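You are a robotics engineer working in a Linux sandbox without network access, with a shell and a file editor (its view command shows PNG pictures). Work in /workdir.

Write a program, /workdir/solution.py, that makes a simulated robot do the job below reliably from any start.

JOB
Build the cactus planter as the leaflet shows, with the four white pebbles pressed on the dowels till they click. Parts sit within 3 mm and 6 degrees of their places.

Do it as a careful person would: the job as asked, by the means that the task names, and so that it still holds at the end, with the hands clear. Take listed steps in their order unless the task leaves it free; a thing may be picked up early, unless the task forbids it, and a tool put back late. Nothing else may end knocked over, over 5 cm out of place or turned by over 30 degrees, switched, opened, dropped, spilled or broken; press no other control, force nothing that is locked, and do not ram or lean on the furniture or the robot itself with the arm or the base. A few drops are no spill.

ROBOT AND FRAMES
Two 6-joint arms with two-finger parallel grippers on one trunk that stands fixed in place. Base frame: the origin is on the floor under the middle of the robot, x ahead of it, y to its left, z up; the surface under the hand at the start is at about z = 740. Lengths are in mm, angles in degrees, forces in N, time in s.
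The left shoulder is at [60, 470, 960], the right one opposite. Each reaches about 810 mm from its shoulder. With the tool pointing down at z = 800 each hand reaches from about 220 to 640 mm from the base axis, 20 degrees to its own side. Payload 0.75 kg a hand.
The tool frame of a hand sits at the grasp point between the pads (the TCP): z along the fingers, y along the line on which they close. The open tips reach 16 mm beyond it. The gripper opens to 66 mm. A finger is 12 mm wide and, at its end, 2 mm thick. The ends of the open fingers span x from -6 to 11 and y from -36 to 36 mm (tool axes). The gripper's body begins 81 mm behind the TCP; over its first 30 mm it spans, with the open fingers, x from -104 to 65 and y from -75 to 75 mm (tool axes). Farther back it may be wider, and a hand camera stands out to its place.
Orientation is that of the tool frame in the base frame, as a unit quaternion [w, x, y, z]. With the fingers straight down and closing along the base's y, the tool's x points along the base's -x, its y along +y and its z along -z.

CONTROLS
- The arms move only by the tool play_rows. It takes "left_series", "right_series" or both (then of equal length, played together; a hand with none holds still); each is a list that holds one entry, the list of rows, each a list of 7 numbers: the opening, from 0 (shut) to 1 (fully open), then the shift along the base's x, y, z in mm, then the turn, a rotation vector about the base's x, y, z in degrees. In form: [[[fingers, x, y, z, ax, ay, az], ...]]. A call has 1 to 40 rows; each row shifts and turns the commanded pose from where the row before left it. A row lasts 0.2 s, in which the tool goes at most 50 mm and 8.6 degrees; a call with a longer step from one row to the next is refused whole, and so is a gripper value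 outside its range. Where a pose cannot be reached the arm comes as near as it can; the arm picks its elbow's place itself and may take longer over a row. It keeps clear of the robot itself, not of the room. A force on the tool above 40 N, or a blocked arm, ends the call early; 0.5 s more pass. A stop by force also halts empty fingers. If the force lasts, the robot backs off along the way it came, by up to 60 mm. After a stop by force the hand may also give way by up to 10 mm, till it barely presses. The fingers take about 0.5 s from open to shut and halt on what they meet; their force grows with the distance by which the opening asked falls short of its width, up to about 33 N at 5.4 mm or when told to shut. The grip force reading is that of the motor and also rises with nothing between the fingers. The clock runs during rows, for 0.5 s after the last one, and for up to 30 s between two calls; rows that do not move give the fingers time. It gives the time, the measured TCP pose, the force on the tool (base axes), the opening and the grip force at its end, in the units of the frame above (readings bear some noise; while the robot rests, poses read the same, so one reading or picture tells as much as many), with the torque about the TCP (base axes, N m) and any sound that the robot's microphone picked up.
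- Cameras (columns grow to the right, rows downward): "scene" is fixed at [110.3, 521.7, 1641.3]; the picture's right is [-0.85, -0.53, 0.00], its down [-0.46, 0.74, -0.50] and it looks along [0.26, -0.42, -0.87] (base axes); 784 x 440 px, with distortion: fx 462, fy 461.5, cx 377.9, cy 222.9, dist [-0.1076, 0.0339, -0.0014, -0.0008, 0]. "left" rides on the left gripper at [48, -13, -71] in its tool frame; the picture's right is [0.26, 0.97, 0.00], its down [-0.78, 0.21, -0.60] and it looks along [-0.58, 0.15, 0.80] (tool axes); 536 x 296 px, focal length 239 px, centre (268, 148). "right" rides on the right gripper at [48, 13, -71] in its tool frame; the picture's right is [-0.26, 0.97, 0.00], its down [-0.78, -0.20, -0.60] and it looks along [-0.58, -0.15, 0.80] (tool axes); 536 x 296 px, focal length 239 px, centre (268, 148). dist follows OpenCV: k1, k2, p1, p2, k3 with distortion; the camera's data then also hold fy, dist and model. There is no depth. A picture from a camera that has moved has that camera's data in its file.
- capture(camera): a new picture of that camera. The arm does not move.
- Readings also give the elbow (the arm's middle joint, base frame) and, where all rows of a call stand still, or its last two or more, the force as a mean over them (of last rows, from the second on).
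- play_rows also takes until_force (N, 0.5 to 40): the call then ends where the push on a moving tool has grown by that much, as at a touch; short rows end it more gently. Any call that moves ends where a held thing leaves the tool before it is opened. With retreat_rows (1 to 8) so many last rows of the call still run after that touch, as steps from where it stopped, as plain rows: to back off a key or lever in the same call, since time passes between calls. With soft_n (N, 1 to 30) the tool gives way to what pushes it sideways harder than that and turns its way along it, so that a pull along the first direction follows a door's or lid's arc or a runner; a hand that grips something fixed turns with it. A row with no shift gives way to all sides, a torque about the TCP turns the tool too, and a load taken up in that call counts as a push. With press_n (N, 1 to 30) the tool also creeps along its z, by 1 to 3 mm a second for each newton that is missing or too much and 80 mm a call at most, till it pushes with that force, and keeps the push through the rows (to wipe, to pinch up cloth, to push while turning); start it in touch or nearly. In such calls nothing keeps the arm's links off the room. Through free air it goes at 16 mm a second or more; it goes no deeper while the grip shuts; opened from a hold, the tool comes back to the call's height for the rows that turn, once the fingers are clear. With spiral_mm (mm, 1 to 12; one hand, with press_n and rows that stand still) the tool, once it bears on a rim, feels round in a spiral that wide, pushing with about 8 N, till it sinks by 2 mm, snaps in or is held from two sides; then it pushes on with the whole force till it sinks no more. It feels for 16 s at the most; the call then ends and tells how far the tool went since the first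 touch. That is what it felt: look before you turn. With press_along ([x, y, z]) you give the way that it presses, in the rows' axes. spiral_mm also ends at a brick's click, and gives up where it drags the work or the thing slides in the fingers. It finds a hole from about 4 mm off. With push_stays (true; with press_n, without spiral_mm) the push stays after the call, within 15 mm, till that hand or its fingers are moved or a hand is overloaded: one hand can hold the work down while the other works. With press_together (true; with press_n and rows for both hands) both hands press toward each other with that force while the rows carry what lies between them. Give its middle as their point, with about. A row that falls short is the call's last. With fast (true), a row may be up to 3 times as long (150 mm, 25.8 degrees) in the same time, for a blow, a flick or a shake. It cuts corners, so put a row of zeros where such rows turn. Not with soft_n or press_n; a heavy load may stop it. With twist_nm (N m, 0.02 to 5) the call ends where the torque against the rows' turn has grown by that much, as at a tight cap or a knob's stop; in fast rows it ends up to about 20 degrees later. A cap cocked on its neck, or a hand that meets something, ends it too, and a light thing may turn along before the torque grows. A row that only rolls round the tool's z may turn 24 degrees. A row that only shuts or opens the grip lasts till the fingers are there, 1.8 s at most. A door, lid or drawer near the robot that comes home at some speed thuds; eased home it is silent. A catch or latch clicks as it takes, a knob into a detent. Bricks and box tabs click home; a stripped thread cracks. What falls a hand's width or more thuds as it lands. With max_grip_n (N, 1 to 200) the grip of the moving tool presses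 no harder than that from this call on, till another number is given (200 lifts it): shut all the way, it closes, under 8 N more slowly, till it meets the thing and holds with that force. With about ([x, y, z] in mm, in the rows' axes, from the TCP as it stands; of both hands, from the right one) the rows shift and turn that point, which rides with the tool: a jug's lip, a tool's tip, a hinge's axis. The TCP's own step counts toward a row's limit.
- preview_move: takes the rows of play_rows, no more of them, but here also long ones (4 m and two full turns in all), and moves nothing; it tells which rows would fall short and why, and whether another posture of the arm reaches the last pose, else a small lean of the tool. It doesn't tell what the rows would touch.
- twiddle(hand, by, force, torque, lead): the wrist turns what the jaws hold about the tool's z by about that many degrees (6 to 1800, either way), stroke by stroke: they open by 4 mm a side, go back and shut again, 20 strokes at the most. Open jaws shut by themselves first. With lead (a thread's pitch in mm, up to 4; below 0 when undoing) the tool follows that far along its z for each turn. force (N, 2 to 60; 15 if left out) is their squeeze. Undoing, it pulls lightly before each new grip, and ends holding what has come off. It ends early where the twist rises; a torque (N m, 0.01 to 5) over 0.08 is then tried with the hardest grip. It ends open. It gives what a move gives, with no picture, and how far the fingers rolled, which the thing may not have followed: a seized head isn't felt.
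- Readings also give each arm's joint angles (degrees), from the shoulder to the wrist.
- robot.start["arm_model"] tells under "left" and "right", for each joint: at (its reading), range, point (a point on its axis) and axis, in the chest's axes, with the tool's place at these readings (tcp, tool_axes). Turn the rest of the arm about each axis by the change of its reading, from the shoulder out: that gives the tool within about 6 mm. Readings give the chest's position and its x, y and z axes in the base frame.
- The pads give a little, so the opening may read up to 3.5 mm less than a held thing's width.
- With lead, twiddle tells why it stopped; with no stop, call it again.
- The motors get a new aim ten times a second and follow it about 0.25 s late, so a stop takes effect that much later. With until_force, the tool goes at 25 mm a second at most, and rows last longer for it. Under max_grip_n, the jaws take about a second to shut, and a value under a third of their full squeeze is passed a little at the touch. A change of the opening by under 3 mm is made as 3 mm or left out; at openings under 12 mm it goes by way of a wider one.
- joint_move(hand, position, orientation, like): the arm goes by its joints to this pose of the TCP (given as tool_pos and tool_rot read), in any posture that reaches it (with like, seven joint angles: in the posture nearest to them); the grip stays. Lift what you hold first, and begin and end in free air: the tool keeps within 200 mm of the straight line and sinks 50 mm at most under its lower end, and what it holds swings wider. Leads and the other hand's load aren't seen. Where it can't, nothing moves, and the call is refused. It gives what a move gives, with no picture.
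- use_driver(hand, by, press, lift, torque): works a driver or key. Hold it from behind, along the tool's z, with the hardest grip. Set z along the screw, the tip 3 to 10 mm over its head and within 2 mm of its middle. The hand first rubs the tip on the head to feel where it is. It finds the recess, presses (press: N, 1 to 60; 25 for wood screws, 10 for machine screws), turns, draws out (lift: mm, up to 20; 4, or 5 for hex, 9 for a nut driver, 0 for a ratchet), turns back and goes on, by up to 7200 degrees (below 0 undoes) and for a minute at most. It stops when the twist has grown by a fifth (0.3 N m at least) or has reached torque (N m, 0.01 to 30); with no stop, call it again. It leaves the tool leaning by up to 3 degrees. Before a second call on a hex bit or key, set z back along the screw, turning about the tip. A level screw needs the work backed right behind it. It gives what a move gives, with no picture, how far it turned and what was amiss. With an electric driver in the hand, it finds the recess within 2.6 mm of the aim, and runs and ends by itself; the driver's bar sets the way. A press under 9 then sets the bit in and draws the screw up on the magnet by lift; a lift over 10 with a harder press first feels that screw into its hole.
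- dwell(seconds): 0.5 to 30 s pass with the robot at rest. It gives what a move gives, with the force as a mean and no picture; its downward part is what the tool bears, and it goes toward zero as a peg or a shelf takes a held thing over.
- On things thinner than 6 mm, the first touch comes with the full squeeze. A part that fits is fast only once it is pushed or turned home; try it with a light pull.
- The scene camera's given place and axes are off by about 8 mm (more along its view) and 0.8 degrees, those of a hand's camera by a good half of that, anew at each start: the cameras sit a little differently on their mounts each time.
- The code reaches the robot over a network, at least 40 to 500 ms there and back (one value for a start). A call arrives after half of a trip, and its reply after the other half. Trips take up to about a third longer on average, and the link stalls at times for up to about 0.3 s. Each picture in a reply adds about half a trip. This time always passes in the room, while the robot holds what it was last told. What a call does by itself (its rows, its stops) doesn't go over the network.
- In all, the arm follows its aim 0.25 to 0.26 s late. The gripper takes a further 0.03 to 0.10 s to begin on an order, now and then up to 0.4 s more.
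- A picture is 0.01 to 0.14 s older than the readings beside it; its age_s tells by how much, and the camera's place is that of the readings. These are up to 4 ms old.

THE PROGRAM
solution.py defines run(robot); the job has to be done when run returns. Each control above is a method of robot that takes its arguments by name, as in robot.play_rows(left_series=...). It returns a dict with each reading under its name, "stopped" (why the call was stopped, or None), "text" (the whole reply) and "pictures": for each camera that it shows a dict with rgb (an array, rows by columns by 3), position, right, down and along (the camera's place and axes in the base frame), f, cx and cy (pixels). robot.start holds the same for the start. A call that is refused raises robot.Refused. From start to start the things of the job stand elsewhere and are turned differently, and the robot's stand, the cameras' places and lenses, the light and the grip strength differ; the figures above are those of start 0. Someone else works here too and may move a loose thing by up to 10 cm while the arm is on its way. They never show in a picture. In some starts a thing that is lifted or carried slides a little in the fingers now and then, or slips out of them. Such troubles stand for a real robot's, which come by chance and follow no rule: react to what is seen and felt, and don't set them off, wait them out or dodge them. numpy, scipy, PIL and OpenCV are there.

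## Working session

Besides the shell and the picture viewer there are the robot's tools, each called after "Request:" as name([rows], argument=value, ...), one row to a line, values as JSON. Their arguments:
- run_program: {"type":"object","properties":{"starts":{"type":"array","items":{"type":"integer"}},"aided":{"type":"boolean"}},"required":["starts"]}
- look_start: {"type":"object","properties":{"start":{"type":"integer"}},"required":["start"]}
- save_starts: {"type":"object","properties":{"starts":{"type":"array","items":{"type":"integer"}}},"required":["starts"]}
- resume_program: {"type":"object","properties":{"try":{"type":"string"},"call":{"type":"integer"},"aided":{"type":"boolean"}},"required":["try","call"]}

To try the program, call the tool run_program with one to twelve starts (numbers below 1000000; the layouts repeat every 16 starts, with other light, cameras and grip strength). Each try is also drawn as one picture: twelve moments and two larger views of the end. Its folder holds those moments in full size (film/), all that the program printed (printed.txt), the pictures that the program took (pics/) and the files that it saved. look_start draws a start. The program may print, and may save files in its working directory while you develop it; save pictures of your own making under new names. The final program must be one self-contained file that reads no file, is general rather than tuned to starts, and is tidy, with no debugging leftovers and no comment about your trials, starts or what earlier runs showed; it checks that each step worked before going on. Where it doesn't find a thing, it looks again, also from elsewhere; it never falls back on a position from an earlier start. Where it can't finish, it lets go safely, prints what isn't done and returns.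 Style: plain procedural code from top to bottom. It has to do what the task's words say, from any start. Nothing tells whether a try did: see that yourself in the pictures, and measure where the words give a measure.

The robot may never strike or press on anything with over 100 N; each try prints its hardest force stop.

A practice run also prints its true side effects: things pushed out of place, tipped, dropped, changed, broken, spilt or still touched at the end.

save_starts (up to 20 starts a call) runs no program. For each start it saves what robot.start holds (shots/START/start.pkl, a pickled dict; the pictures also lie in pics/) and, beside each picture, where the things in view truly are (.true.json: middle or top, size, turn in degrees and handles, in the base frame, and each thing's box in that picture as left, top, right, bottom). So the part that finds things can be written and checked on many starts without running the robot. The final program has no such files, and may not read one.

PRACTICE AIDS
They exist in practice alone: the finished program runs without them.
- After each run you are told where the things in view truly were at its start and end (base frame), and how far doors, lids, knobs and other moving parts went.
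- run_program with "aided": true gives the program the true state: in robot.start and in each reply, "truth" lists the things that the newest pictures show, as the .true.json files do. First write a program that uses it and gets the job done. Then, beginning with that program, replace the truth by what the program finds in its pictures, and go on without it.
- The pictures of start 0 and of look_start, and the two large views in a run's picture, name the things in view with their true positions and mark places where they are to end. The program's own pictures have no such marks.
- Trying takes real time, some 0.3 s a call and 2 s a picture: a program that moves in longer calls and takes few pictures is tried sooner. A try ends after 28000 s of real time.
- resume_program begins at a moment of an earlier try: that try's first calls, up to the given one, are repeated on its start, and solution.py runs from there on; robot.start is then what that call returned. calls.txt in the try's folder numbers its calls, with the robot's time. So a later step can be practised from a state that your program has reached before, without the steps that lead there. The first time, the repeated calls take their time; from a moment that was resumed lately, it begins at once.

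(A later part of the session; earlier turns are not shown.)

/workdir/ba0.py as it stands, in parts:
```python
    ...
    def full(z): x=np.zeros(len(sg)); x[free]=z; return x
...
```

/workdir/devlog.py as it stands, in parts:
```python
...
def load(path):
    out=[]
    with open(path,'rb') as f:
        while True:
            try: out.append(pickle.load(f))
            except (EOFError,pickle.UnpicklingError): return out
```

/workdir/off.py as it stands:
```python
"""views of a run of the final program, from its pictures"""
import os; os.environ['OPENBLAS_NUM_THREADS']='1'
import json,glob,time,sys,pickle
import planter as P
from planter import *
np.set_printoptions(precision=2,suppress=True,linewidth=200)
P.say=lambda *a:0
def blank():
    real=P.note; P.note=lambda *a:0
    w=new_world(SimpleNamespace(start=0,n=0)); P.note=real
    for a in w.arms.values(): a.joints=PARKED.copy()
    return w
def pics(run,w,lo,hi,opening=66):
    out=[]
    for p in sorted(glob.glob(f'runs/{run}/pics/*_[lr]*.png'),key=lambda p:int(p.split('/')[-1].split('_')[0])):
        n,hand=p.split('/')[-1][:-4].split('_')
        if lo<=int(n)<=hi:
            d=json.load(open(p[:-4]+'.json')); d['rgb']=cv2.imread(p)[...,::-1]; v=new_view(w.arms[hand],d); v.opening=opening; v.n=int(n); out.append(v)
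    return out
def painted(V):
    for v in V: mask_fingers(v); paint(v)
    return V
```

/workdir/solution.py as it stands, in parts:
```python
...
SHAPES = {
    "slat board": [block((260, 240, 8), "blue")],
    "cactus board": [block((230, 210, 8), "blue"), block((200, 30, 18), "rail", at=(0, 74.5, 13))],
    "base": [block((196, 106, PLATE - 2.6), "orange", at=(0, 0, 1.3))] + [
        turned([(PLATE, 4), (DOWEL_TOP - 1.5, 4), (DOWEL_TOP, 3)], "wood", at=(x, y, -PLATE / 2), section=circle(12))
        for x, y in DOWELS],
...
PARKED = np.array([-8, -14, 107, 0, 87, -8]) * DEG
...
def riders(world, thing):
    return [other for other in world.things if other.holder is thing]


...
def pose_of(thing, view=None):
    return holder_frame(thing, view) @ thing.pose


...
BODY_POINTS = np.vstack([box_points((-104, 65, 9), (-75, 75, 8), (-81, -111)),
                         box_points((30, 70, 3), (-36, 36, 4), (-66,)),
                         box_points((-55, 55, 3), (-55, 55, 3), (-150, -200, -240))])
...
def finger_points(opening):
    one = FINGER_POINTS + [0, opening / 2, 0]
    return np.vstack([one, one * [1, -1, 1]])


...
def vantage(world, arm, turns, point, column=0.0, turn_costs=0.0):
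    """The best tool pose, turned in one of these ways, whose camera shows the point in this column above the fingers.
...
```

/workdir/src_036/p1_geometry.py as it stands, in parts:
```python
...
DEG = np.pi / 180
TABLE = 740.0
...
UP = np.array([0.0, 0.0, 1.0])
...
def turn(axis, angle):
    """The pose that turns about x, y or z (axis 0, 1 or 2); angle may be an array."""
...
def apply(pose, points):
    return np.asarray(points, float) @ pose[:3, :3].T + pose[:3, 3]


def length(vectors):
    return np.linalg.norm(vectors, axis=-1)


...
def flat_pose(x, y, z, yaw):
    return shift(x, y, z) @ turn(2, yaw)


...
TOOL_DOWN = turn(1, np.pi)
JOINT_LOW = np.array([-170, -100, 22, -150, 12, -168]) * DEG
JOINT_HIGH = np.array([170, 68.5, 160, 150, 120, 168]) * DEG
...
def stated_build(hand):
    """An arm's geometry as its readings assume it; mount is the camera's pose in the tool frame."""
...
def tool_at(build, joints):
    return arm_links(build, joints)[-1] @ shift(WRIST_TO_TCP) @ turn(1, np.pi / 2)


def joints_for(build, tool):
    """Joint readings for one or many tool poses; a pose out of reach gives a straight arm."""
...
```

Request:
run_program(starts=[193,194,195,196,199,200,201,204,206,207], aided=false)

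```text
start 193: the program ran to its end; ended at 1947 s after 1095 calls; force stops 0; side effects: none; picture: runs/036_start193/film.png
truly, at the start (base frame, mm): planter base middle [514.0, -107.0, 774.0], turned -88.0 degrees; long slat middle [325.0, -147.0, 746.0], turned -82.0 degrees; long slat middle [460.0, 113.0, 754.0], turned 0.0 degrees; long slat middle [460.0, 217.0, 754.0], turned 0.0 degrees; long slat middle [505.0, 280.0, 754.0], turned -16.0 degrees; short slat middle [300.0, 169.0, 746.0], turned 101.0 degrees; short slat middle [524.0, 165.0, 754.0], turned 0.0 degrees; gravel bed middle [462.0, -431.0, 774.0], turned -97.0 degrees; round pebble cactus middle [604.0, -334.0, 765.0], turned -105.0 degrees; tall pebble cactus middle [420.0, -73.0, 775.0], turned 154.0 degrees; flat pebble cactus middle [632.0, -191.0, 771.0], turned 122.0 degrees; pebble finial middle [384.0, -390.0, 758.0], turned 157.0 degrees; pebble finial middle [307.0, -376.0, 750.0], turned -158.0 degrees; pebble finial middle [391.0, -445.0, 758.0], turned -99.0 degrees; pebble finial middle [617.0, -275.0, 750.0], turned 20.0 degrees; cactus board middle [460.0, -375.0, 753.0], turned -90.0 degrees
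truly, at the end (base frame, mm): planter base middle [422.0, -83.0, 774.0], turned -35.0 degrees; long slat middle [400.0, -115.0, 764.0], turned -35.0 degrees; long slat middle [400.0, -115.0, 790.0], turned 145.0 degrees; long slat middle [444.0, -52.0, 790.0], turned 145.0 degrees; short slat middle [490.0, -130.0, 777.0], turned 55.0 degrees; short slat middle [355.0, -35.0, 777.0], turned 55.0 degrees; gravel bed middle [422.0, -83.0, 784.0], turned 145.0 degrees; round pebble cactus middle [384.0, -58.0, 819.0], turned 144.0 degrees; tall pebble cactus middle [422.0, -84.0, 829.0], turned -33.0 degrees; flat pebble cactus middle [458.0, -109.0, 825.0], turned 141.0 degrees; pebble finial middle [468.0, -162.0, 807.0], turned 99.0 degrees; pebble finial middle [332.0, -66.0, 807.0], turned 90.0 degrees; pebble finial middle [512.0, -100.0, 807.0], turned 99.0 degrees; pebble finial middle [376.0, -4.0, 807.0], turned 82.0 degrees; slat board middle [460.0, 165.0, 744.0], turned -90.0 degrees; cactus board middle [460.0, -375.0, 753.0], turned -90.0 degrees
Looking again, since the short slat is not where it was.
The planter is built.

start 194: the program ran to its end; ended at 2339 s after 1256 calls; force stops 0; side effects: none; picture: runs/036_start194/film.png
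truly, at the start (base frame, mm): planter base middle [512.0, -11.0, 774.0], turned -86.0 degrees; long slat middle [393.0, 41.0, 751.0], turned -97.0 degrees; long slat middle [460.0, 213.0, 754.0], turned 0.0 degrees; long slat middle [460.0, 317.0, 754.0], turned 0.0 degrees; long slat middle [460.0, 369.0, 754.0], turned 0.0 degrees; short slat middle [318.0, 136.0, 746.0], turned 88.0 degrees; short slat middle [600.0, 248.0, 751.0], turned -64.0 degrees; gravel bed middle [431.0, -265.0, 774.0], turned -91.0 degrees; round pebble cactus middle [535.0, -399.0, 765.0], turned -89.0 degrees; tall pebble cactus middle [492.0, -170.0, 785.0], turned 30.0 degrees; flat pebble cactus middle [610.0, 1.0, 771.0], turned 143.0 degrees; pebble finial middle [578.0, -161.0, 750.0], turned 150.0 degrees; pebble finial middle [305.0, -35.0, 750.0], turned 91.0 degrees; pebble finial middle [404.0, -157.0, 758.0], turned 163.0 degrees; pebble finial middle [349.0, -178.0, 758.0], turned -171.0 degrees; slat board middle [460.0, 265.0, 744.0], turned -90.0 degrees
truly, at the end (base frame, mm): planter base middle [389.0, -21.0, 774.0], turned -62.0 degrees; long slat middle [423.0, -3.0, 764.0], turned 118.0 degrees; long slat middle [355.0, -39.0, 764.0], turned -62.0 degrees; long slat middle [422.0, -2.0, 790.0], turned -63.0 degrees; long slat middle [355.0, -38.0, 790.0], turned -62.0 degrees; short slat middle [427.0, -94.0, 777.0], turned 27.0 degrees; short slat middle [350.0, 54.0, 777.0], turned 28.0 degrees; gravel bed middle [388.0, -20.0, 784.0], turned 118.0 degrees; round pebble cactus middle [367.0, 20.0, 819.0], turned 119.0 degrees; tall pebble cactus middle [388.0, -20.0, 829.0], turned 115.0 degrees; flat pebble cactus middle [409.0, -61.0, 825.0], turned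 118.0 degrees; pebble finial middle [393.0, -111.0, 807.0], turned -52.0 degrees; pebble finial middle [384.0, 71.0, 807.0], turned -172.0 degrees; pebble finial middle [316.0, 36.0, 807.0], turned -81.0 degrees; pebble finial middle [461.0, -77.0, 807.0], turned 148.0 degrees; cactus board middle [434.0, -265.0, 753.0], turned -91.0 degrees
Looking again, since the base is not where it was.
The planter is built.

start 195: the program ran to its end; ended at 1716 s after 948 calls; force stops 0; side effects: none; picture: runs/036_start195/film.png
truly, at the start (base frame, mm): planter base middle [553.0, 133.0, 774.0], turned 166.0 degrees; long slat middle [460.0, 261.0, 754.0], turned 0.0 degrees; long slat middle [460.0, 313.0, 754.0], turned 0.0 degrees; long slat middle [460.0, 417.0, 754.0], turned 0.0 degrees; long slat middle [460.0, 469.0, 754.0], turned 0.0 degrees; short slat middle [396.0, 365.0, 754.0], turned 0.0 degrees; short slat middle [308.0, 280.0, 746.0], turned 88.0 degrees; gravel bed middle [479.0, -144.0, 774.0], turned -85.0 degrees; round pebble cactus middle [372.0, -230.0, 765.0], turned -140.0 degrees; tall pebble cactus middle [588.0, -312.0, 775.0], turned -55.0 degrees; flat pebble cactus middle [581.0, -9.0, 771.0], turned -79.0 degrees; pebble finial middle [374.0, 126.0, 750.0], turned -24.0 degrees; pebble finial middle [499.0, 25.0, 750.0], turned 33.0 degrees; pebble finial middle [347.0, 193.0, 750.0], turned -152.0 degrees; slat board middle [460.0, 365.0, 744.0], turned -90.0 degrees; cactus board middle [482.0, -144.0, 753.0], turned -85.0 degrees
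truly, at the end (base frame, mm): planter base middle [429.0, 96.0, 774.0], turned -143.0 degrees; long slat middle [452.0, 65.0, 790.0], turned -143.0 degrees; long slat middle [452.0, 65.0, 764.0], turned -143.0 degrees; long slat middle [405.0, 126.0, 764.0], turned -143.0 degrees; long slat middle [406.0, 127.0, 790.0], turned 37.0 degrees; short slat middle [496.0, 146.0, 777.0], turned -53.0 degrees; short slat middle [362.0, 46.0, 777.0], turned 128.0 degrees; gravel bed middle [428.0, 96.0, 784.0], turned -143.0 degrees; round pebble cactus middle [465.0, 123.0, 819.0], turned -143.0 degrees; tall pebble cactus middle [428.0, 96.0, 829.0], turned 38.0 degrees; pebble finial middle [386.0, 16.0, 807.0], turned -82.0 degrees; pebble finial middle [340.0, 76.0, 807.0], turned 11.0 degrees; pebble finial middle [472.0, 176.0, 807.0], turned -63.0 degrees; pebble finial middle [518.0, 115.0, 807.0], turned 130.0 degrees; cactus board middle [482.0, -144.0, 753.0], turned -85.0 degrees; slat board middle [460.0, 365.0, 744.0], turned -90.0 degrees
The planter is built.

start 196: the program ran to its end; ended at 1594 s after 840 calls; force stops 0; side effects: none; picture: runs/036_start196/film.png
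truly, at the start (base frame, mm): planter base middle [545.0, 134.0, 774.0], turned -168.0 degrees; long slat middle [460.0, 261.0, 754.0], turned 0.0 degrees; long slat middle [460.0, 313.0, 754.0], turned 0.0 degrees; long slat middle [460.0, 417.0, 754.0], turned 0.0 degrees; long slat middle [469.0, 479.0, 754.0], turned -9.0 degrees; short slat middle [298.0, 310.0, 746.0], turned 72.0 degrees; short slat middle [625.0, 294.0, 746.0], turned -81.0 degrees; gravel bed middle [457.0, -175.0, 774.0], turned -90.0 degrees; round pebble cactus middle [328.0, -245.0, 765.0], turned -47.0 degrees; tall pebble cactus middle [578.0, -67.0, 775.0], turned 162.0 degrees; flat pebble cactus middle [586.0, -258.0, 771.0], turned -47.0 degrees; pebble finial middle [373.0, 172.0, 750.0], turned -10.0 degrees; pebble finial middle [339.0, -333.0, 750.0], turned 130.0 degrees; pebble finial middle [530.0, 8.0, 750.0], turned -27.0 degrees; pebble finial middle [669.0, -263.0, 750.0], turned -91.0 degrees; cactus board middle [460.0, -175.0, 753.0], turned -90.0 degrees
truly, at the end (base frame, mm): planter base middle [412.0, 55.0, 774.0], turned -132.0 degrees; long slat middle [384.0, 81.0, 764.0], turned 48.0 degrees; long slat middle [441.0, 31.0, 790.0], turned 48.0 degrees; long slat middle [441.0, 30.0, 764.0], turned 48.0 degrees; long slat middle [384.0, 81.0, 790.0], turned -132.0 degrees; short slat middle [468.0, 118.0, 777.0], turned -41.0 degrees; short slat middle [357.0, -7.0, 777.0], turned -42.0 degrees; gravel bed middle [412.0, 55.0, 784.0], turned 48.0 degrees; round pebble cactus middle [444.0, 90.0, 819.0], turned -132.0 degrees; tall pebble cactus middle [412.0, 56.0, 829.0], turned -132.0 degrees; flat pebble cactus middle [383.0, 22.0, 825.0], turned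 49.0 degrees; pebble finial middle [439.0, 142.0, 807.0], turned 138.0 degrees; pebble finial middle [496.0, 92.0, 807.0], turned 53.0 degrees; pebble finial middle [385.0, -32.0, 807.0], turned 14.0 degrees; pebble finial middle [329.0, 19.0, 807.0], turned -142.0 degrees; cactus board middle [460.0, -175.0, 753.0], turned -90.0 degrees
The planter is built.

start 199: the program ran to its end; ended at 1522 s after 925 calls; force stops 0; side effects: none; picture: runs/036_start199/film.png
truly, at the start (base frame, mm): planter base middle [515.0, -5.0, 774.0], turned -7.0 degrees; long slat middle [600.0, 106.0, 751.0], turned 1.0 degrees; long slat middle [489.0, 205.0, 754.0], turned -8.0 degrees; long slat middle [503.0, 309.0, 754.0], turned -8.0 degrees; long slat middle [510.0, 360.0, 754.0], turned -8.0 degrees; short slat middle [356.0, 116.0, 746.0], turned 143.0 degrees; short slat middle [560.0, 248.0, 754.0], turned -8.0 degrees; gravel bed middle [457.0, -275.0, 774.0], turned -90.0 degrees; round pebble cactus middle [525.0, -150.0, 765.0], turned -142.0 degrees; tall pebble cactus middle [617.0, -164.0, 775.0], turned -180.0 degrees; flat pebble cactus middle [349.0, -29.0, 771.0], turned 104.0 degrees; pebble finial middle [581.0, -251.0, 750.0], turned 34.0 degrees; pebble finial middle [324.0, 27.0, 750.0], turned 29.0 degrees; pebble finial middle [312.0, -268.0, 750.0], turned -171.0 degrees; pebble finial middle [390.0, -436.0, 750.0], turned -165.0 degrees; slat board middle [496.0, 257.0, 744.0], turned -98.0 degrees
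truly, at the end (base frame, mm): planter base middle [407.0, 9.0, 774.0], turned 4.0 degrees; long slat middle [410.0, -28.0, 790.0], turned 4.0 degrees; long slat middle [405.0, 48.0, 790.0], turned -176.0 degrees; long slat middle [410.0, -29.0, 764.0], turned -177.0 degrees; short slat middle [491.0, 15.0, 777.0], turned -86.0 degrees; gravel bed middle [408.0, 10.0, 784.0], turned 4.0 degrees; round pebble cactus middle [455.0, 13.0, 819.0], turned -172.0 degrees; tall pebble cactus middle [408.0, 10.0, 829.0], turned -177.0 degrees; flat pebble cactus middle [362.0, 8.0, 825.0], turned -176.0 degrees; pebble finial middle [492.0, -24.0, 807.0], turned 73.0 degrees; pebble finial middle [488.0, 53.0, 807.0], turned -112.0 degrees; pebble finial middle [327.0, -34.0, 807.0], turned -149.0 degrees; cactus board middle [460.0, -275.0, 753.0], turned -90.0 degrees; slat board middle [496.0, 257.0, 744.0], turned -98.0 degrees; leaflet middle [829.0, 42.0, 873.0], turned -96.0 degrees
The planter is built.

start 200: the program ran to its end; ended at 1818 s after 1052 calls; force stops 0; side effects: none; picture: runs/036_start200/film.png
truly, at the start (base frame, mm): planter base middle [560.0, -17.0, 774.0], turned -73.0 degrees; long slat middle [482.0, 158.0, 754.0], turned 8.0 degrees; long slat middle [475.0, 209.0, 754.0], turned 8.0 degrees; long slat middle [460.0, 312.0, 754.0], turned 8.0 degrees; long slat middle [453.0, 364.0, 754.0], turned 8.0 degrees; short slat middle [374.0, 55.0, 746.0], turned -26.0 degrees; short slat middle [484.0, 510.0, 746.0], turned -151.0 degrees; gravel bed middle [457.0, -275.0, 774.0], turned -90.0 degrees; round pebble cactus middle [563.0, -342.0, 773.0], turned -7.0 degrees; tall pebble cactus middle [337.0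, -361.0, 775.0], turned -113.0 degrees; flat pebble cactus middle [592.0, -277.0, 771.0], turned -126.0 degrees; pebble finial middle [364.0, -23.0, 750.0], turned -42.0 degrees; pebble finial middle [621.0, -174.0, 750.0], turned 74.0 degrees; pebble finial middle [377.0, -506.0, 750.0], turned -91.0 degrees; pebble finial middle [446.0, -464.0, 750.0], turned -45.0 degrees; slat board middle [467.0, 261.0, 744.0], turned -82.0 degrees
truly, at the end (base frame, mm): planter base middle [417.0, -5.0, 774.0], turned -37.0 degrees; long slat middle [394.0, -36.0, 764.0], turned 143.0 degrees; long slat middle [393.0, -35.0, 790.0], turned -37.0 degrees; long slat middle [440.0, 25.0, 790.0], turned -37.0 degrees; short slat middle [483.0, -54.0, 777.0], turned -127.0 degrees; short slat middle [350.0, 45.0, 777.0], turned -127.0 degrees; gravel bed middle [417.0, -5.0, 784.0], turned -37.0 degrees; round pebble cactus middle [380.0, 23.0, 819.0], turned -35.0 degrees; tall pebble cactus middle [418.0, -6.0, 829.0], turned -37.0 degrees; flat pebble cactus middle [452.0, -31.0, 825.0], turned 142.0 degrees; pebble finial middle [373.0, 75.0, 807.0], turned -52.0 degrees; pebble finial middle [506.0, -25.0, 807.0], turned 123.0 degrees; pebble finial middle [461.0, -86.0, 807.0], turned 127.0 degrees; pebble finial middle [328.0, 14.0, 807.0], turned 173.0 degrees; cactus board middle [460.0, -275.0, 753.0], turned -90.0 degrees; slat board middle [467.0, 261.0, 744.0], turned -82.0 degrees
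Looking again, since the short slat is not where it was.
The planter is built.

start 201: the program ran to its end; ended at 2182 s after 1215 calls; force stops 0; side effects: none; picture: runs/036_start201/film.png
truly, at the start (base frame, mm): planter base middle [464.0, -14.0, 774.0], turned 70.0 degrees; long slat middle [459.0, 167.0, 754.0], turned -2.0 degrees; long slat middle [460.0, 219.0, 754.0], turned -2.0 degrees; long slat middle [463.0, 323.0, 754.0], turned -2.0 degrees; long slat middle [498.0, 382.0, 754.0], turned 4.0 degrees; short slat middle [337.0, -11.0, 746.0], turned -103.0 degrees; short slat middle [390.0, 278.0, 754.0], turned 3.0 degrees; gravel bed middle [456.0, -275.0, 774.0], turned -90.0 degrees; round pebble cactus middle [304.0, -416.0, 765.0], turned 84.0 degrees; tall pebble cactus middle [609.0, -73.0, 775.0], turned -45.0 degrees; flat pebble cactus middle [396.0, -206.0, 779.0], turned 9.0 degrees; pebble finial middle [678.0, -350.0, 750.0], turned -54.0 degrees; pebble finial middle [311.0, -217.0, 750.0], turned -39.0 degrees; pebble finial middle [308.0, -346.0, 750.0], turned -157.0 degrees; pebble finial middle [353.0, -437.0, 750.0], turned 20.0 degrees; slat board middle [462.0, 271.0, 744.0], turned -92.0 degrees
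truly, at the end (base frame, mm): planter base middle [385.0, -36.0, 774.0], turned 105.0 degrees; long slat middle [348.0, -46.0, 764.0], turned -75.0 degrees; long slat middle [422.0, -27.0, 790.0], turned 105.0 degrees; long slat middle [422.0, -27.0, 764.0], turned 105.0 degrees; long slat middle [348.0, -46.0, 790.0], turned -75.0 degrees; short slat middle [406.0, -117.0, 777.0], turned -165.0 degrees; short slat middle [364.0, 44.0, 777.0], turned 15.0 degrees; gravel bed middle [384.0, -35.0, 784.0], turned 105.0 degrees; round pebble cactus middle [373.0, 10.0, 819.0], turned -75.0 degrees; tall pebble cactus middle [385.0, -35.0, 829.0], turned -72.0 degrees; flat pebble cactus middle [396.0, -80.0, 825.0], turned -73.0 degrees; pebble finial middle [327.0, 35.0, 807.0], turned -56.0 degrees; pebble finial middle [443.0, -107.0, 807.0], turned 97.0 degrees; pebble finial middle [400.0, 54.0, 807.0], turned -2.0 degrees; pebble finial middle [370.0, -126.0, 807.0], turned 131.0 degrees; cactus board middle [459.0, -275.0, 753.0], turned -90.0 degrees
Looking again, since the short slat is not where it was.
Looking again, since the flat cactus is not where it was.
The planter is built.

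start 204: the program ran to its end; ended at 1891 s after 1119 calls; force stops 0; side effects: none; picture: runs/036_start204/film.png
truly, at the start (base frame, mm): planter base middle [531.0, -153.0, 774.0], turned -178.0 degrees; long slat middle [558.0, -29.0, 746.0], turned 174.0 degrees; long slat middle [447.0, 117.0, 754.0], turned 9.0 degrees; long slat middle [431.0, 219.0, 754.0], turned 9.0 degrees; long slat middle [423.0, 271.0, 754.0], turned 9.0 degrees; short slat middle [316.0, 32.0, 751.0], turned -112.0 degrees; short slat middle [582.0, 96.0, 752.0], turned -72.0 degrees; gravel bed middle [452.0, -420.0, 774.0], turned -90.0 degrees; round pebble cactus middle [588.0, -412.0, 765.0], turned -165.0 degrees; tall pebble cactus middle [337.0, -524.0, 775.0], turned -8.0 degrees; flat pebble cactus middle [545.0, -317.0, 781.0], turned -112.0 degrees; pebble finial middle [397.0, -179.0, 750.0], turned -114.0 degrees; pebble finial middle [395.0, -74.0, 750.0], turned -158.0 degrees; pebble finial middle [337.0, -274.0, 750.0], turned -100.0 degrees; pebble finial middle [523.0, -262.0, 750.0], turned -108.0 degrees; slat board middle [439.0, 168.0, 744.0], turned -81.0 degrees
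truly, at the end (base frame, mm): planter base middle [406.0, -99.0, 774.0], turned 139.0 degrees; long slat middle [381.0, -129.0, 790.0], turned -41.0 degrees; long slat middle [381.0, -129.0, 764.0], turned -41.0 degrees; long slat middle [432.0, -70.0, 764.0], turned 139.0 degrees; long slat middle [431.0, -70.0, 790.0], turned 139.0 degrees; short slat middle [469.0, -153.0, 777.0], turned -131.0 degrees; short slat middle [343.0, -46.0, 777.0], turned -131.0 degrees; gravel bed middle [405.0, -99.0, 784.0], turned 139.0 degrees; round pebble cactus middle [370.0, -69.0, 819.0], turned 135.0 degrees; tall pebble cactus middle [404.0, -99.0, 829.0], turned 141.0 degrees; flat pebble cactus middle [440.0, -129.0, 825.0], turned -42.0 degrees; pebble finial middle [444.0, -182.0, 807.0], turned -122.0 degrees; pebble finial middle [368.0, -17.0, 807.0], turned 82.0 degrees; pebble finial middle [318.0, -74.0, 807.0], turned -51.0 degrees; pebble finial middle [494.0, -125.0, 807.0], turned 75.0 degrees; slat board middle [439.0, 168.0, 744.0], turned -81.0 degrees
Looking again, since the pebble is not where it was.
The planter is built.

start 206: the program ran to its end; ended at 1944 s after 1086 calls; force stops 0; side effects: none; picture: runs/036_start206/film.png
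truly, at the start (base frame, mm): planter base middle [415.0, -73.0, 774.0], turned 171.0 degrees; long slat middle [410.0, 111.0, 754.0], turned 0.0 degrees; long slat middle [410.0, 163.0, 754.0], turned 0.0 degrees; long slat middle [410.0, 267.0, 754.0], turned 0.0 degrees; long slat middle [359.0, 317.0, 754.0], turned 179.0 degrees; short slat middle [343.0, 29.0, 746.0], turned -175.0 degrees; short slat middle [371.0, 397.0, 746.0], turned 177.0 degrees; gravel bed middle [410.0, -329.0, 774.0], turned -95.0 degrees; round pebble cactus middle [335.0, -198.0, 765.0], turned 142.0 degrees; tall pebble cactus middle [566.0, -46.0, 775.0], turned 132.0 degrees; flat pebble cactus middle [521.0, -457.0, 771.0], turned -180.0 degrees; pebble finial middle [423.0, -522.0, 750.0], turned 93.0 degrees; pebble finial middle [326.0, -387.0, 758.0], turned 84.0 degrees; pebble finial middle [270.0, -142.0, 750.0], turned -15.0 degrees; pebble finial middle [332.0, -253.0, 758.0], turned -21.0 degrees; slat board middle [410.0, 215.0, 744.0], turned -90.0 degrees
truly, at the end (base frame, mm): planter base middle [416.0, -57.0, 774.0], turned 129.0 degrees; long slat middle [386.0, -82.0, 764.0], turned -51.0 degrees; long slat middle [446.0, -33.0, 764.0], turned -51.0 degrees; long slat middle [446.0, -33.0, 790.0], turned 129.0 degrees; long slat middle [386.0, -81.0, 790.0], turned -51.0 degrees; short slat middle [468.0, -121.0, 777.0], turned -142.0 degrees; short slat middle [365.0, 8.0, 777.0], turned -141.0 degrees; gravel bed middle [417.0, -58.0, 784.0], turned 129.0 degrees; round pebble cactus middle [388.0, -22.0, 819.0], turned -54.0 degrees; tall pebble cactus middle [416.0, -58.0, 829.0], turned 126.0 degrees; flat pebble cactus middle [446.0, -94.0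, 825.0], turned -54.0 degrees; pebble finial middle [394.0, 32.0, 807.0], turned -114.0 degrees; pebble finial middle [497.0, -98.0, 807.0], turned -4.0 degrees; pebble finial middle [335.0, -16.0, 807.0], turned 157.0 degrees; pebble finial middle [438.0, -146.0, 807.0], turned 38.0 degrees; slat board middle [410.0, 215.0, 744.0], turned -90.0 degrees
Looking again, since the base is not where it was.
The planter is built.

start 207: the program ran to its end; ended at 1776 s after 960 calls; force stops 0; side effects: none; picture: runs/036_start207/film.png
truly, at the start (base frame, mm): planter base middle [521.0, 12.0, 774.0], turned 12.0 degrees; long slat middle [323.0, -28.0, 746.0], turned -79.0 degrees; long slat middle [465.0, 210.0, 754.0], turned -6.0 degrees; long slat middle [476.0, 313.0, 754.0], turned -6.0 degrees; long slat middle [444.0, 409.0, 752.0], turned -173.0 degrees; short slat middle [369.0, 156.0, 754.0], turned 28.0 degrees; short slat middle [601.0, 245.0, 751.0], turned 86.0 degrees; gravel bed middle [457.0, -275.0, 774.0], turned -90.0 degrees; round pebble cactus middle [330.0, -377.0, 765.0], turned 138.0 degrees; tall pebble cactus middle [622.0, -116.0, 775.0], turned 26.0 degrees; flat pebble cactus middle [402.0, -437.0, 771.0], turned -177.0 degrees; pebble finial middle [315.0, -293.0, 750.0], turned 20.0 degrees; pebble finial middle [527.0, -462.0, 750.0], turned 154.0 degrees; pebble finial middle [558.0, -142.0, 750.0], turned -11.0 degrees; pebble finial middle [385.0, -93.0, 750.0], turned 67.0 degrees; cactus board middle [460.0, -275.0, 753.0], turned -90.0 degrees
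truly, at the end (base frame, mm): planter base middle [421.0, 5.0, 774.0], turned -3.0 degrees; long slat middle [420.0, -34.0, 764.0], turned 177.0 degrees; long slat middle [423.0, 43.0, 790.0], turned 177.0 degrees; long slat middle [419.0, -33.0, 790.0], turned 177.0 degrees; long slat middle [424.0, 43.0, 764.0], turned -3.0 degrees; short slat middle [338.0, 9.0, 777.0], turned -94.0 degrees; short slat middle [505.0, 1.0, 777.0], turned 87.0 degrees; gravel bed middle [422.0, 4.0, 784.0], turned -4.0 degrees; round pebble cactus middle [376.0, 7.0, 819.0], turned -4.0 degrees; tall pebble cactus middle [423.0, 4.0, 829.0], turned -5.0 degrees; flat pebble cactus middle [468.0, 1.0, 825.0], turned -4.0 degrees; pebble finial middle [502.0, -38.0, 807.0], turned 137.0 degrees; pebble finial middle [337.0, -28.0, 807.0], turned 149.0 degrees; pebble finial middle [340.0, 47.0, 807.0], turned -2.0 degrees; pebble finial middle [506.0, 38.0, 807.0], turned 12.0 degrees; cactus board middle [460.0, -275.0, 753.0], turned -90.0 degrees
The planter is built.
```

```bash
cd /workdir && cat > m36.py <<'E'
import numpy as np
R={193:((422,-83,-35),[(400,-115,-35),(400,-115,145),(444,-52,145)],[(490,-130,55),(355,-35,55)],(422,-83,145),(384,-58,144),(422,-84,-33),(458,-109,141),[(468,-162),(332,-66),(512,-100),(376,-4)]),
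194:((389,-21,-62),[(423,-3,118),(355,-39,-62),(422,-2,-63),(355,-38,-62)],[(427,-94,27),(350,54,28)],(388,-20,118),(367,20,119),(388,-20,115),(409,-61,118),[(393,-111),(384,71),(316,36),(461,-77)]),
195:((429,96,-143),[(452,65,-143),(452,65,-143),(405,126,-143),(406,127,37)],[(496,146,-53),(362,46,128)],(428,96,-143),(465,123,-143),(428,96,38),None,[(386,16),(340,76),(472,176),(518,115)]),
196:((412,55,-132),[(384,81,48),(441,31,48),(441,30,48),(384,81,-132)],[(468,118,-41),(357,-7,-42)],(412,55,48),(444,90,-132),(412,56,-132),(383,22,49),[(439,142),(496,92),(385,-32),(329,19)]),
199:((407,9,4),[(410,-28,4),(405,48,-176),(410,-29,-177)],[(491,15,-86)],(408,10,4),(455,13,-172),(408,10,-177),(362,8,-176),[(492,-24),(488,53),(327,-34)]),
200:((417,-5,-37),[(394,-36,143),(393,-35,-37),(440,25,-37)],[(483,-54,-127),(350,45,-127)],(417,-5,-37),(380,23,-35),(418,-6,-37),(452,-31,142),[(373,75),(506,-25),(461,-86),(328,14)]),
201:((385,-36,105),[(348,-46,-75),(422,-27,105),(422,-27,105),(348,-46,-75)],[(406,-117,-165),(364,44,15)],(384,-35,105),(373,10,-75),(385,-35,-72),(396,-80,-73),[(327,35),(443,-107),(400,54),(370,-126)]),
204:((406,-99,139),[(381,-129,-41),(381,-129,-41),(432,-70,139),(431,-70,139)],[(469,-153,-131),(343,-46,-131)],(405,-99,139),(370,-69,135),(404,-99,141),(440,-129,-42),[(444,-182),(368,-17),(318,-74),(494,-125)]),
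206:((416,-57,129),[(386,-82,-51),(446,-33,-51),(446,-33,129),(386,-81,-51)],[(468,-121,-142),(365,8,-141)],(417,-58,129),(388,-22,-54),(416,-58,126),(446,-94,-54),[(394,32),(497,-98),(335,-16),(438,-146)]),
207:((421,5,-3),[(420,-34,177),(423,43,177),(419,-33,177),(424,43,-3)],[(338,9,-94),(505,1,87)],(422,4,-4),(376,7,-4),(423,4,-5),(468,1,-4),[(502,-38),(337,-28),(340,47),(506,38)])}
for n,(b,L,S,bed,ro,ta,fl,P) in R.items():
    a=np.radians(b[2]); M=np.array([[np.cos(a),np.sin(a)],[-np.sin(a),np.cos(a)]])
    def off(p,t,yaw=0): return np.hypot(*(abs(M@(np.array(p[:2])-b[:2]))-t)), abs((p[2]-b[2]-yaw+90)%180-90) if len(p)>2 else 0
    f=lambda o:'%.1f/%d'%tuple(np.max(o,0))
    print(n,'slats',f([off(p,(0,38)) for p in L]+[off(p,(83,0),90) for p in S]),'pebbles',f([off(p,(83,38)) for p in P]),'bed',f([off(bed,(0,0))]),'round',f([off(ro,(46,0))]),'tall',f([off(ta,(0,0))]),'flat',f([off(fl,(46,0))]) if fl else '-','round left',ro[1]>ta[1])
E
python m36.py; cmp solution.py solution_036.py; grep -c "#dev" solution.py; ls runs/036_start195/film
python - <<'E'
import cv2,glob,numpy as np
ims=[]
for n in (193,194,195,196,199,200,201,204,206,207):
    im=cv2.imread(f'/workdir/runs/036_start{n}/film.png'); 
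    if n==193: print(im.shape)
E
```

```text
193 slats 1.1/0 pebbles 0.6/0 bed 0.0/0 round 1.4/1 tall 1.0/2 flat 1.7/4 round left True
194 slats 1.7/1 pebbles 1.8/0 bed 1.4/0 round 0.6/1 tall 1.4/3 flat 1.7/0 round left True
195 slats 1.2/1 pebbles 0.6/0 bed 1.0/0 round 1.0/0 tall 1.0/1 flat - round left True
196 slats 1.6/1 pebbles 0.8/0 bed 0.0/0 round 1.5/0 tall 1.0/0 flat 2.1/1 round left True
199 slats 1.3/1 pebbles 1.0/0 bed 1.4/0 round 2.3/4 tall 1.4/1 flat 2.4/0 round left True
200 slats 1.2/0 pebbles 0.9/0 bed 0.0/0 round 0.4/2 tall 1.4/0 flat 2.4/1 round left True
201 slats 1.0/0 pebbles 0.7/0 bed 1.4/0 round 1.6/0 tall 1.0/3 flat 1.0/2 round left True
204 slats 1.5/0 pebbles 1.2/0 bed 1.0/0 round 1.3/4 tall 2.0/2 flat 0.7/1 round left True
206 slats 1.3/1 pebbles 0.9/0 bed 1.4/0 round 1.2/3 tall 1.0/3 flat 1.6/3 round left True
207 slats 1.4/1 pebbles 1.1/0 bed 1.4/1 round 1.0/1 tall 2.2/2 flat 1.9/1 round left True
0
00_0s.png
01_38s.png
02_96s.png
03_180s.png
04_287s.png
05_398s.png
06_612s.png
07_840s.png
08_1037s.png
09_1216s.png
10_1499s.png
11_1716s.png
(1000, 1280, 3)
```

View /workdir/runs/036_start195/film.png

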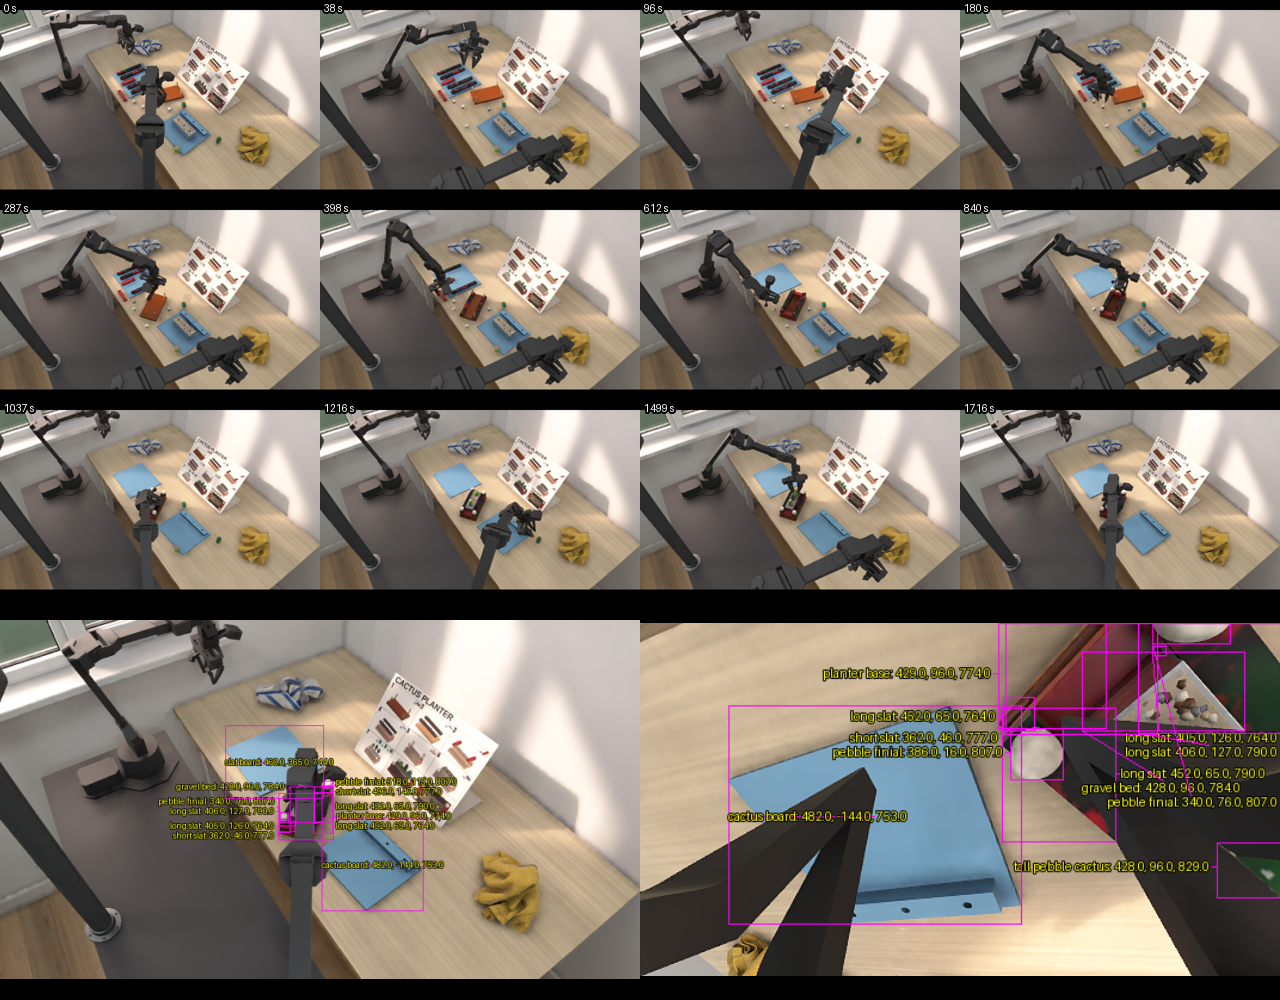

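```bash
cd /workdir && cat > t68.py <<'E'
import cv2,glob,json,numpy as np
B={193:(422,-83),194:(389,-21),195:(429,96),196:(412,55),199:(407,9),200:(417,-5),201:(385,-36),204:(406,-99),206:(416,-57),207:(421,5)}
tiles=[]
for n,b in B.items():
    ps=sorted(glob.glob(f'runs/036_start{n}/pics/*_[lr]*.png'),key=lambda p:int(p.split('/')[-1].split('_')[0]))[-28:]
    best=[]
    for p in ps:
        d=json.load(open(p[:-4]+'.json')); r=np.array([*b,800])-d['position']; z=r@d['along']
        u,v=d['cx']+d['f']*(r@d['right'])/z,d['cy']+d['f']*(r@d['down'])/z
        if z>0 and 130<u<400 and 60<v<170: best.append((z,p,u,v))
    z,p,u,v=min(best); im=cv2.imread(p); s=z/d['f']*1.35
    t=cv2.warpAffine(im,np.array([[s,0,200-s*u],[0,s,150-s*v]]),(400,300),flags=cv2.INTER_CUBIC); cv2.putText(t,str(n),(5,20),0,0.7,(0,255,255),2); tiles.append(t)
tiles+=[0*t]*2
cv2.imwrite('v/a.png',np.vstack([np.hstack(tiles[i:i+4]) for i in (0,4,8)]))
E
python t68.py; for n in 193 194 195 196 199 200 201 204 206 207; do echo -n "$n: "; grep -ci "left the tool\|stopped" runs/036_start$n/printed.txt; done; tail -3 runs/036_start195/calls.txt; cat mont.py | head -20
```

```text
193: 0
194: 0
195: 0
196: 0
199: 0
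200: 0
201: 0
204: 0
206: 0
207: 0
946 1709.8 s play_rows
947 1710.9 s play_rows
948 1716.2 s play_rows
import sys,cv2,numpy as np,glob
run=sys.argv[1]; cols=int(sys.argv[2]); ims=[]
for n in sys.argv[3:]:
    p=glob.glob(f'runs/{run}/pics/{int(n):03d}_*.png')[0]; im=cv2.imread(p); cv2.putText(im,p.split('/')[-1][:-4],(5,18),0,0.6,(0,255,255),2); ims.append(im)
while len(ims)%cols: ims.append(ims[0]*0)
cv2.imwrite('v/a.png',np.vstack([np.hstack(ims[i:i+cols]) for i in range(0,len(ims),cols)]))
```

View /workdir/v/a.png

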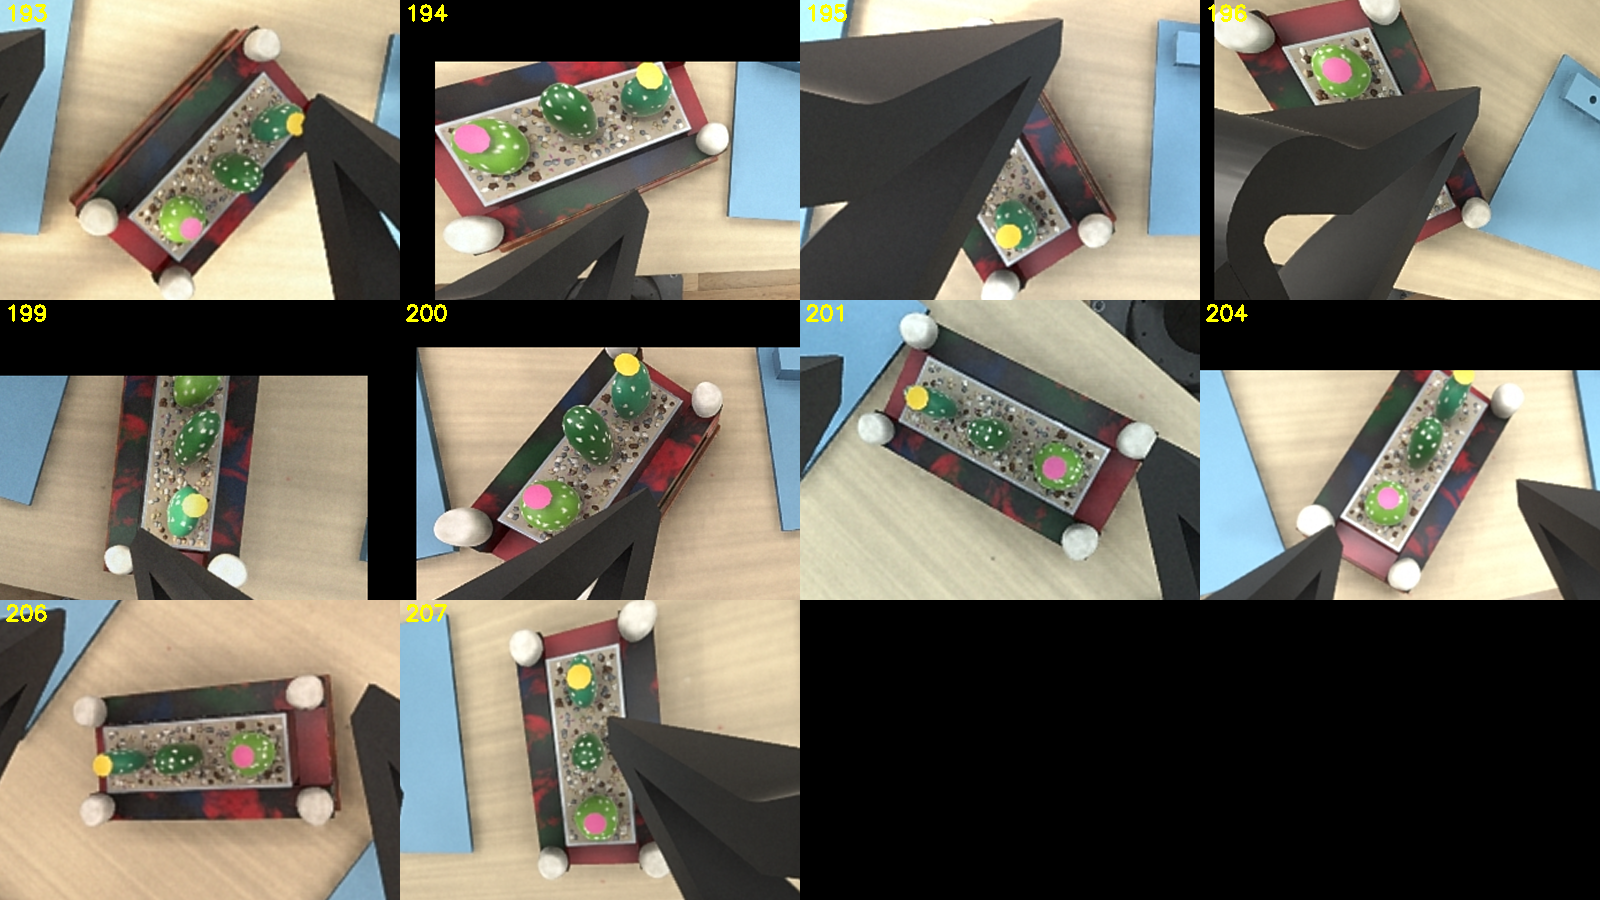

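```bash
cd /workdir && cat > t69.py <<'E'
from off import *
w=pickle.load(open('runs/031_start144/state_789.pkl','rb'))
for a in w.arms.values(): a.true=stated_build(a.hand); a.joints=PARKED.copy()
w.things=[w.base]+riders(w,w.base); w.clutter=np.full((1,1),TABLE); w.setbacks=0
arm=w.arms['right']
B={193:(422,-83,-35),194:(389,-21,-62),195:(429,96,-143),196:(412,55,-132),199:(407,9,4),200:(417,-5,-37),201:(385,-36,105),204:(406,-99,139),206:(416,-57,129),207:(421,5,-3),176:(461,79,67),'a':(440,120,-143),'b':(430,140,37)}
pts=None
for n,(x,y,a) in B.items():
    w.base.pose=flat_pose(x,y,748.5,a*DEG); point=w.base.pose[:3,3]
    t=vantage(w,arm,turn(2,np.arange(0,120,20)*DEG)@TOOL_DOWN,point+140*UP)[0]
    q=np.clip(joints_for(arm.true,t),JOINT_LOW,JOINT_HIGH); r=tool_at(arm.true,q)
    pts=np.vstack([apply(pose_of(th),np.vstack([p.points for p in SHAPES[th.kind]])) for th in w.things])
    gap=lambda r:length(apply(r,np.vstack([BODY_POINTS,finger_points(66)]))[:,None]-pts).min()
    print(n,'planned',t[:3,3],'reached',r[:3,3],'gap %.0f'%gap(r),'parked gap %.0f'%min(gap(tool_at(a.true,PARKED)) for a in w.arms.values()))
print(tool_at(arm.true,PARKED)[:3,3])
E
python t69.py; grep -n "def joints_for" -A28 src/p1_geometry.py; for n in 196 195 194; do ls -l --time-style=full-iso runs/036_start$n/printed.txt runs/036_start$n/film.png runs/036_start$n/solution.py| awk '{print $7,$9}'; done
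```

```text
193 planned [425.42 -84.   944.94] reached [425.42 -84.   944.94] gap 71 parked gap 393
194 planned [392.42 -22.   944.94] reached [392.42 -22.   944.94] gap 71 parked gap 417
195 planned [432.42  95.   944.94] reached [366.45  -5.09 867.81] gap 29 parked gap 383
196 planned [415.42  54.   944.94] reached [371.5  -10.76 878.12] gap 6 parked gap 401
199 planned [410.42   8.   944.94] reached [386.8  -24.22 888.91] gap 14 parked gap 477
200 planned [420.42  -6.   944.94] reached [398.88 -33.73 890.38] gap 15 parked gap 448
201 planned [388.42 -37.   944.94] reached [388.42 -37.   944.94] gap 71 parked gap 405
204 planned [ 409.42 -100.    944.94] reached [ 409.42 -100.    944.94] gap 71 parked gap 371
206 planned [419.42 -58.   944.94] reached [419.42 -58.   944.94] gap 71 parked gap 398
207 planned [424.42   4.   944.94] reached [397.09 -31.56 887.45] gap 18 parked gap 471
176 planned [464.42  78.   944.94] reached [390.74 -21.84 866.84] gap 30 parked gap 384
a planned [443.42 119.   944.94] reached [364.3   -2.55 862.19] gap 36 parked gap 369
b planned [433.42 139.   944.94] reached [351.77   5.83 859.82] gap 39 parked gap 351
[ 342.02 -509.64 1050.09]
132:def joints_for(build, tool):
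133-    """Joint readings for one or many tool poses; a pose out of reach gives a straight arm."""
134-    tool = inverse(build.shoulder) @ tool
135-    wrist = tool[..., :3, 3] - WRIST_TO_TCP * tool[..., :3, 2]
136-    heading = np.arctan2(wrist[..., 1], wrist[..., 0])
137-    rise = np.arctan2(wrist[..., 2], length(wrist[..., :2]))
138-    span, upper, fore = length(wrist), np.hypot(ELBOW_AHEAD, build.upper), build.fore
139-    over = np.arccos(np.clip((upper**2 + span**2 - fore**2) / (2 * upper * span), -1, 1))
140-    under = np.arccos(np.clip((fore**2 + span**2 - upper**2) / (2 * fore * span), -1, 1))
141-    lift = np.arctan2(build.upper, ELBOW_AHEAD) - rise - over
142-    rest = turn(1, rise - under) @ turn(2, -heading) @ tool @ turn(1, -np.pi / 2)
143-    return np.stack([build.side * heading, lift, np.pi / 2 + under - rise - lift,
144-                     build.side * np.arctan2(rest[..., 1, 0], -rest[..., 2, 0]),
145-                     np.arccos(np.clip(rest[..., 0, 0], -1, 1)),
146-                     build.side * np.arctan2(rest[..., 0, 1], rest[..., 0, 2])], -1) - build.offsets
00:00:00.000000000 runs/036_start196/film.png
05:05:31.904775997 runs/036_start196/printed.txt
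04:21:43.087079041 runs/036_start196/solution.py
00:00:00.000000000 runs/036_start195/film.png
05:10:53.315847826 runs/036_start195/printed.txt
04:21:43.820400366 runs/036_start195/solution.py
00:00:00.000000000 runs/036_start194/film.png
05:25:04.291883719 runs/036_start194/printed.txt
04:21:44.178003712 runs/036_start194/solution.py
```

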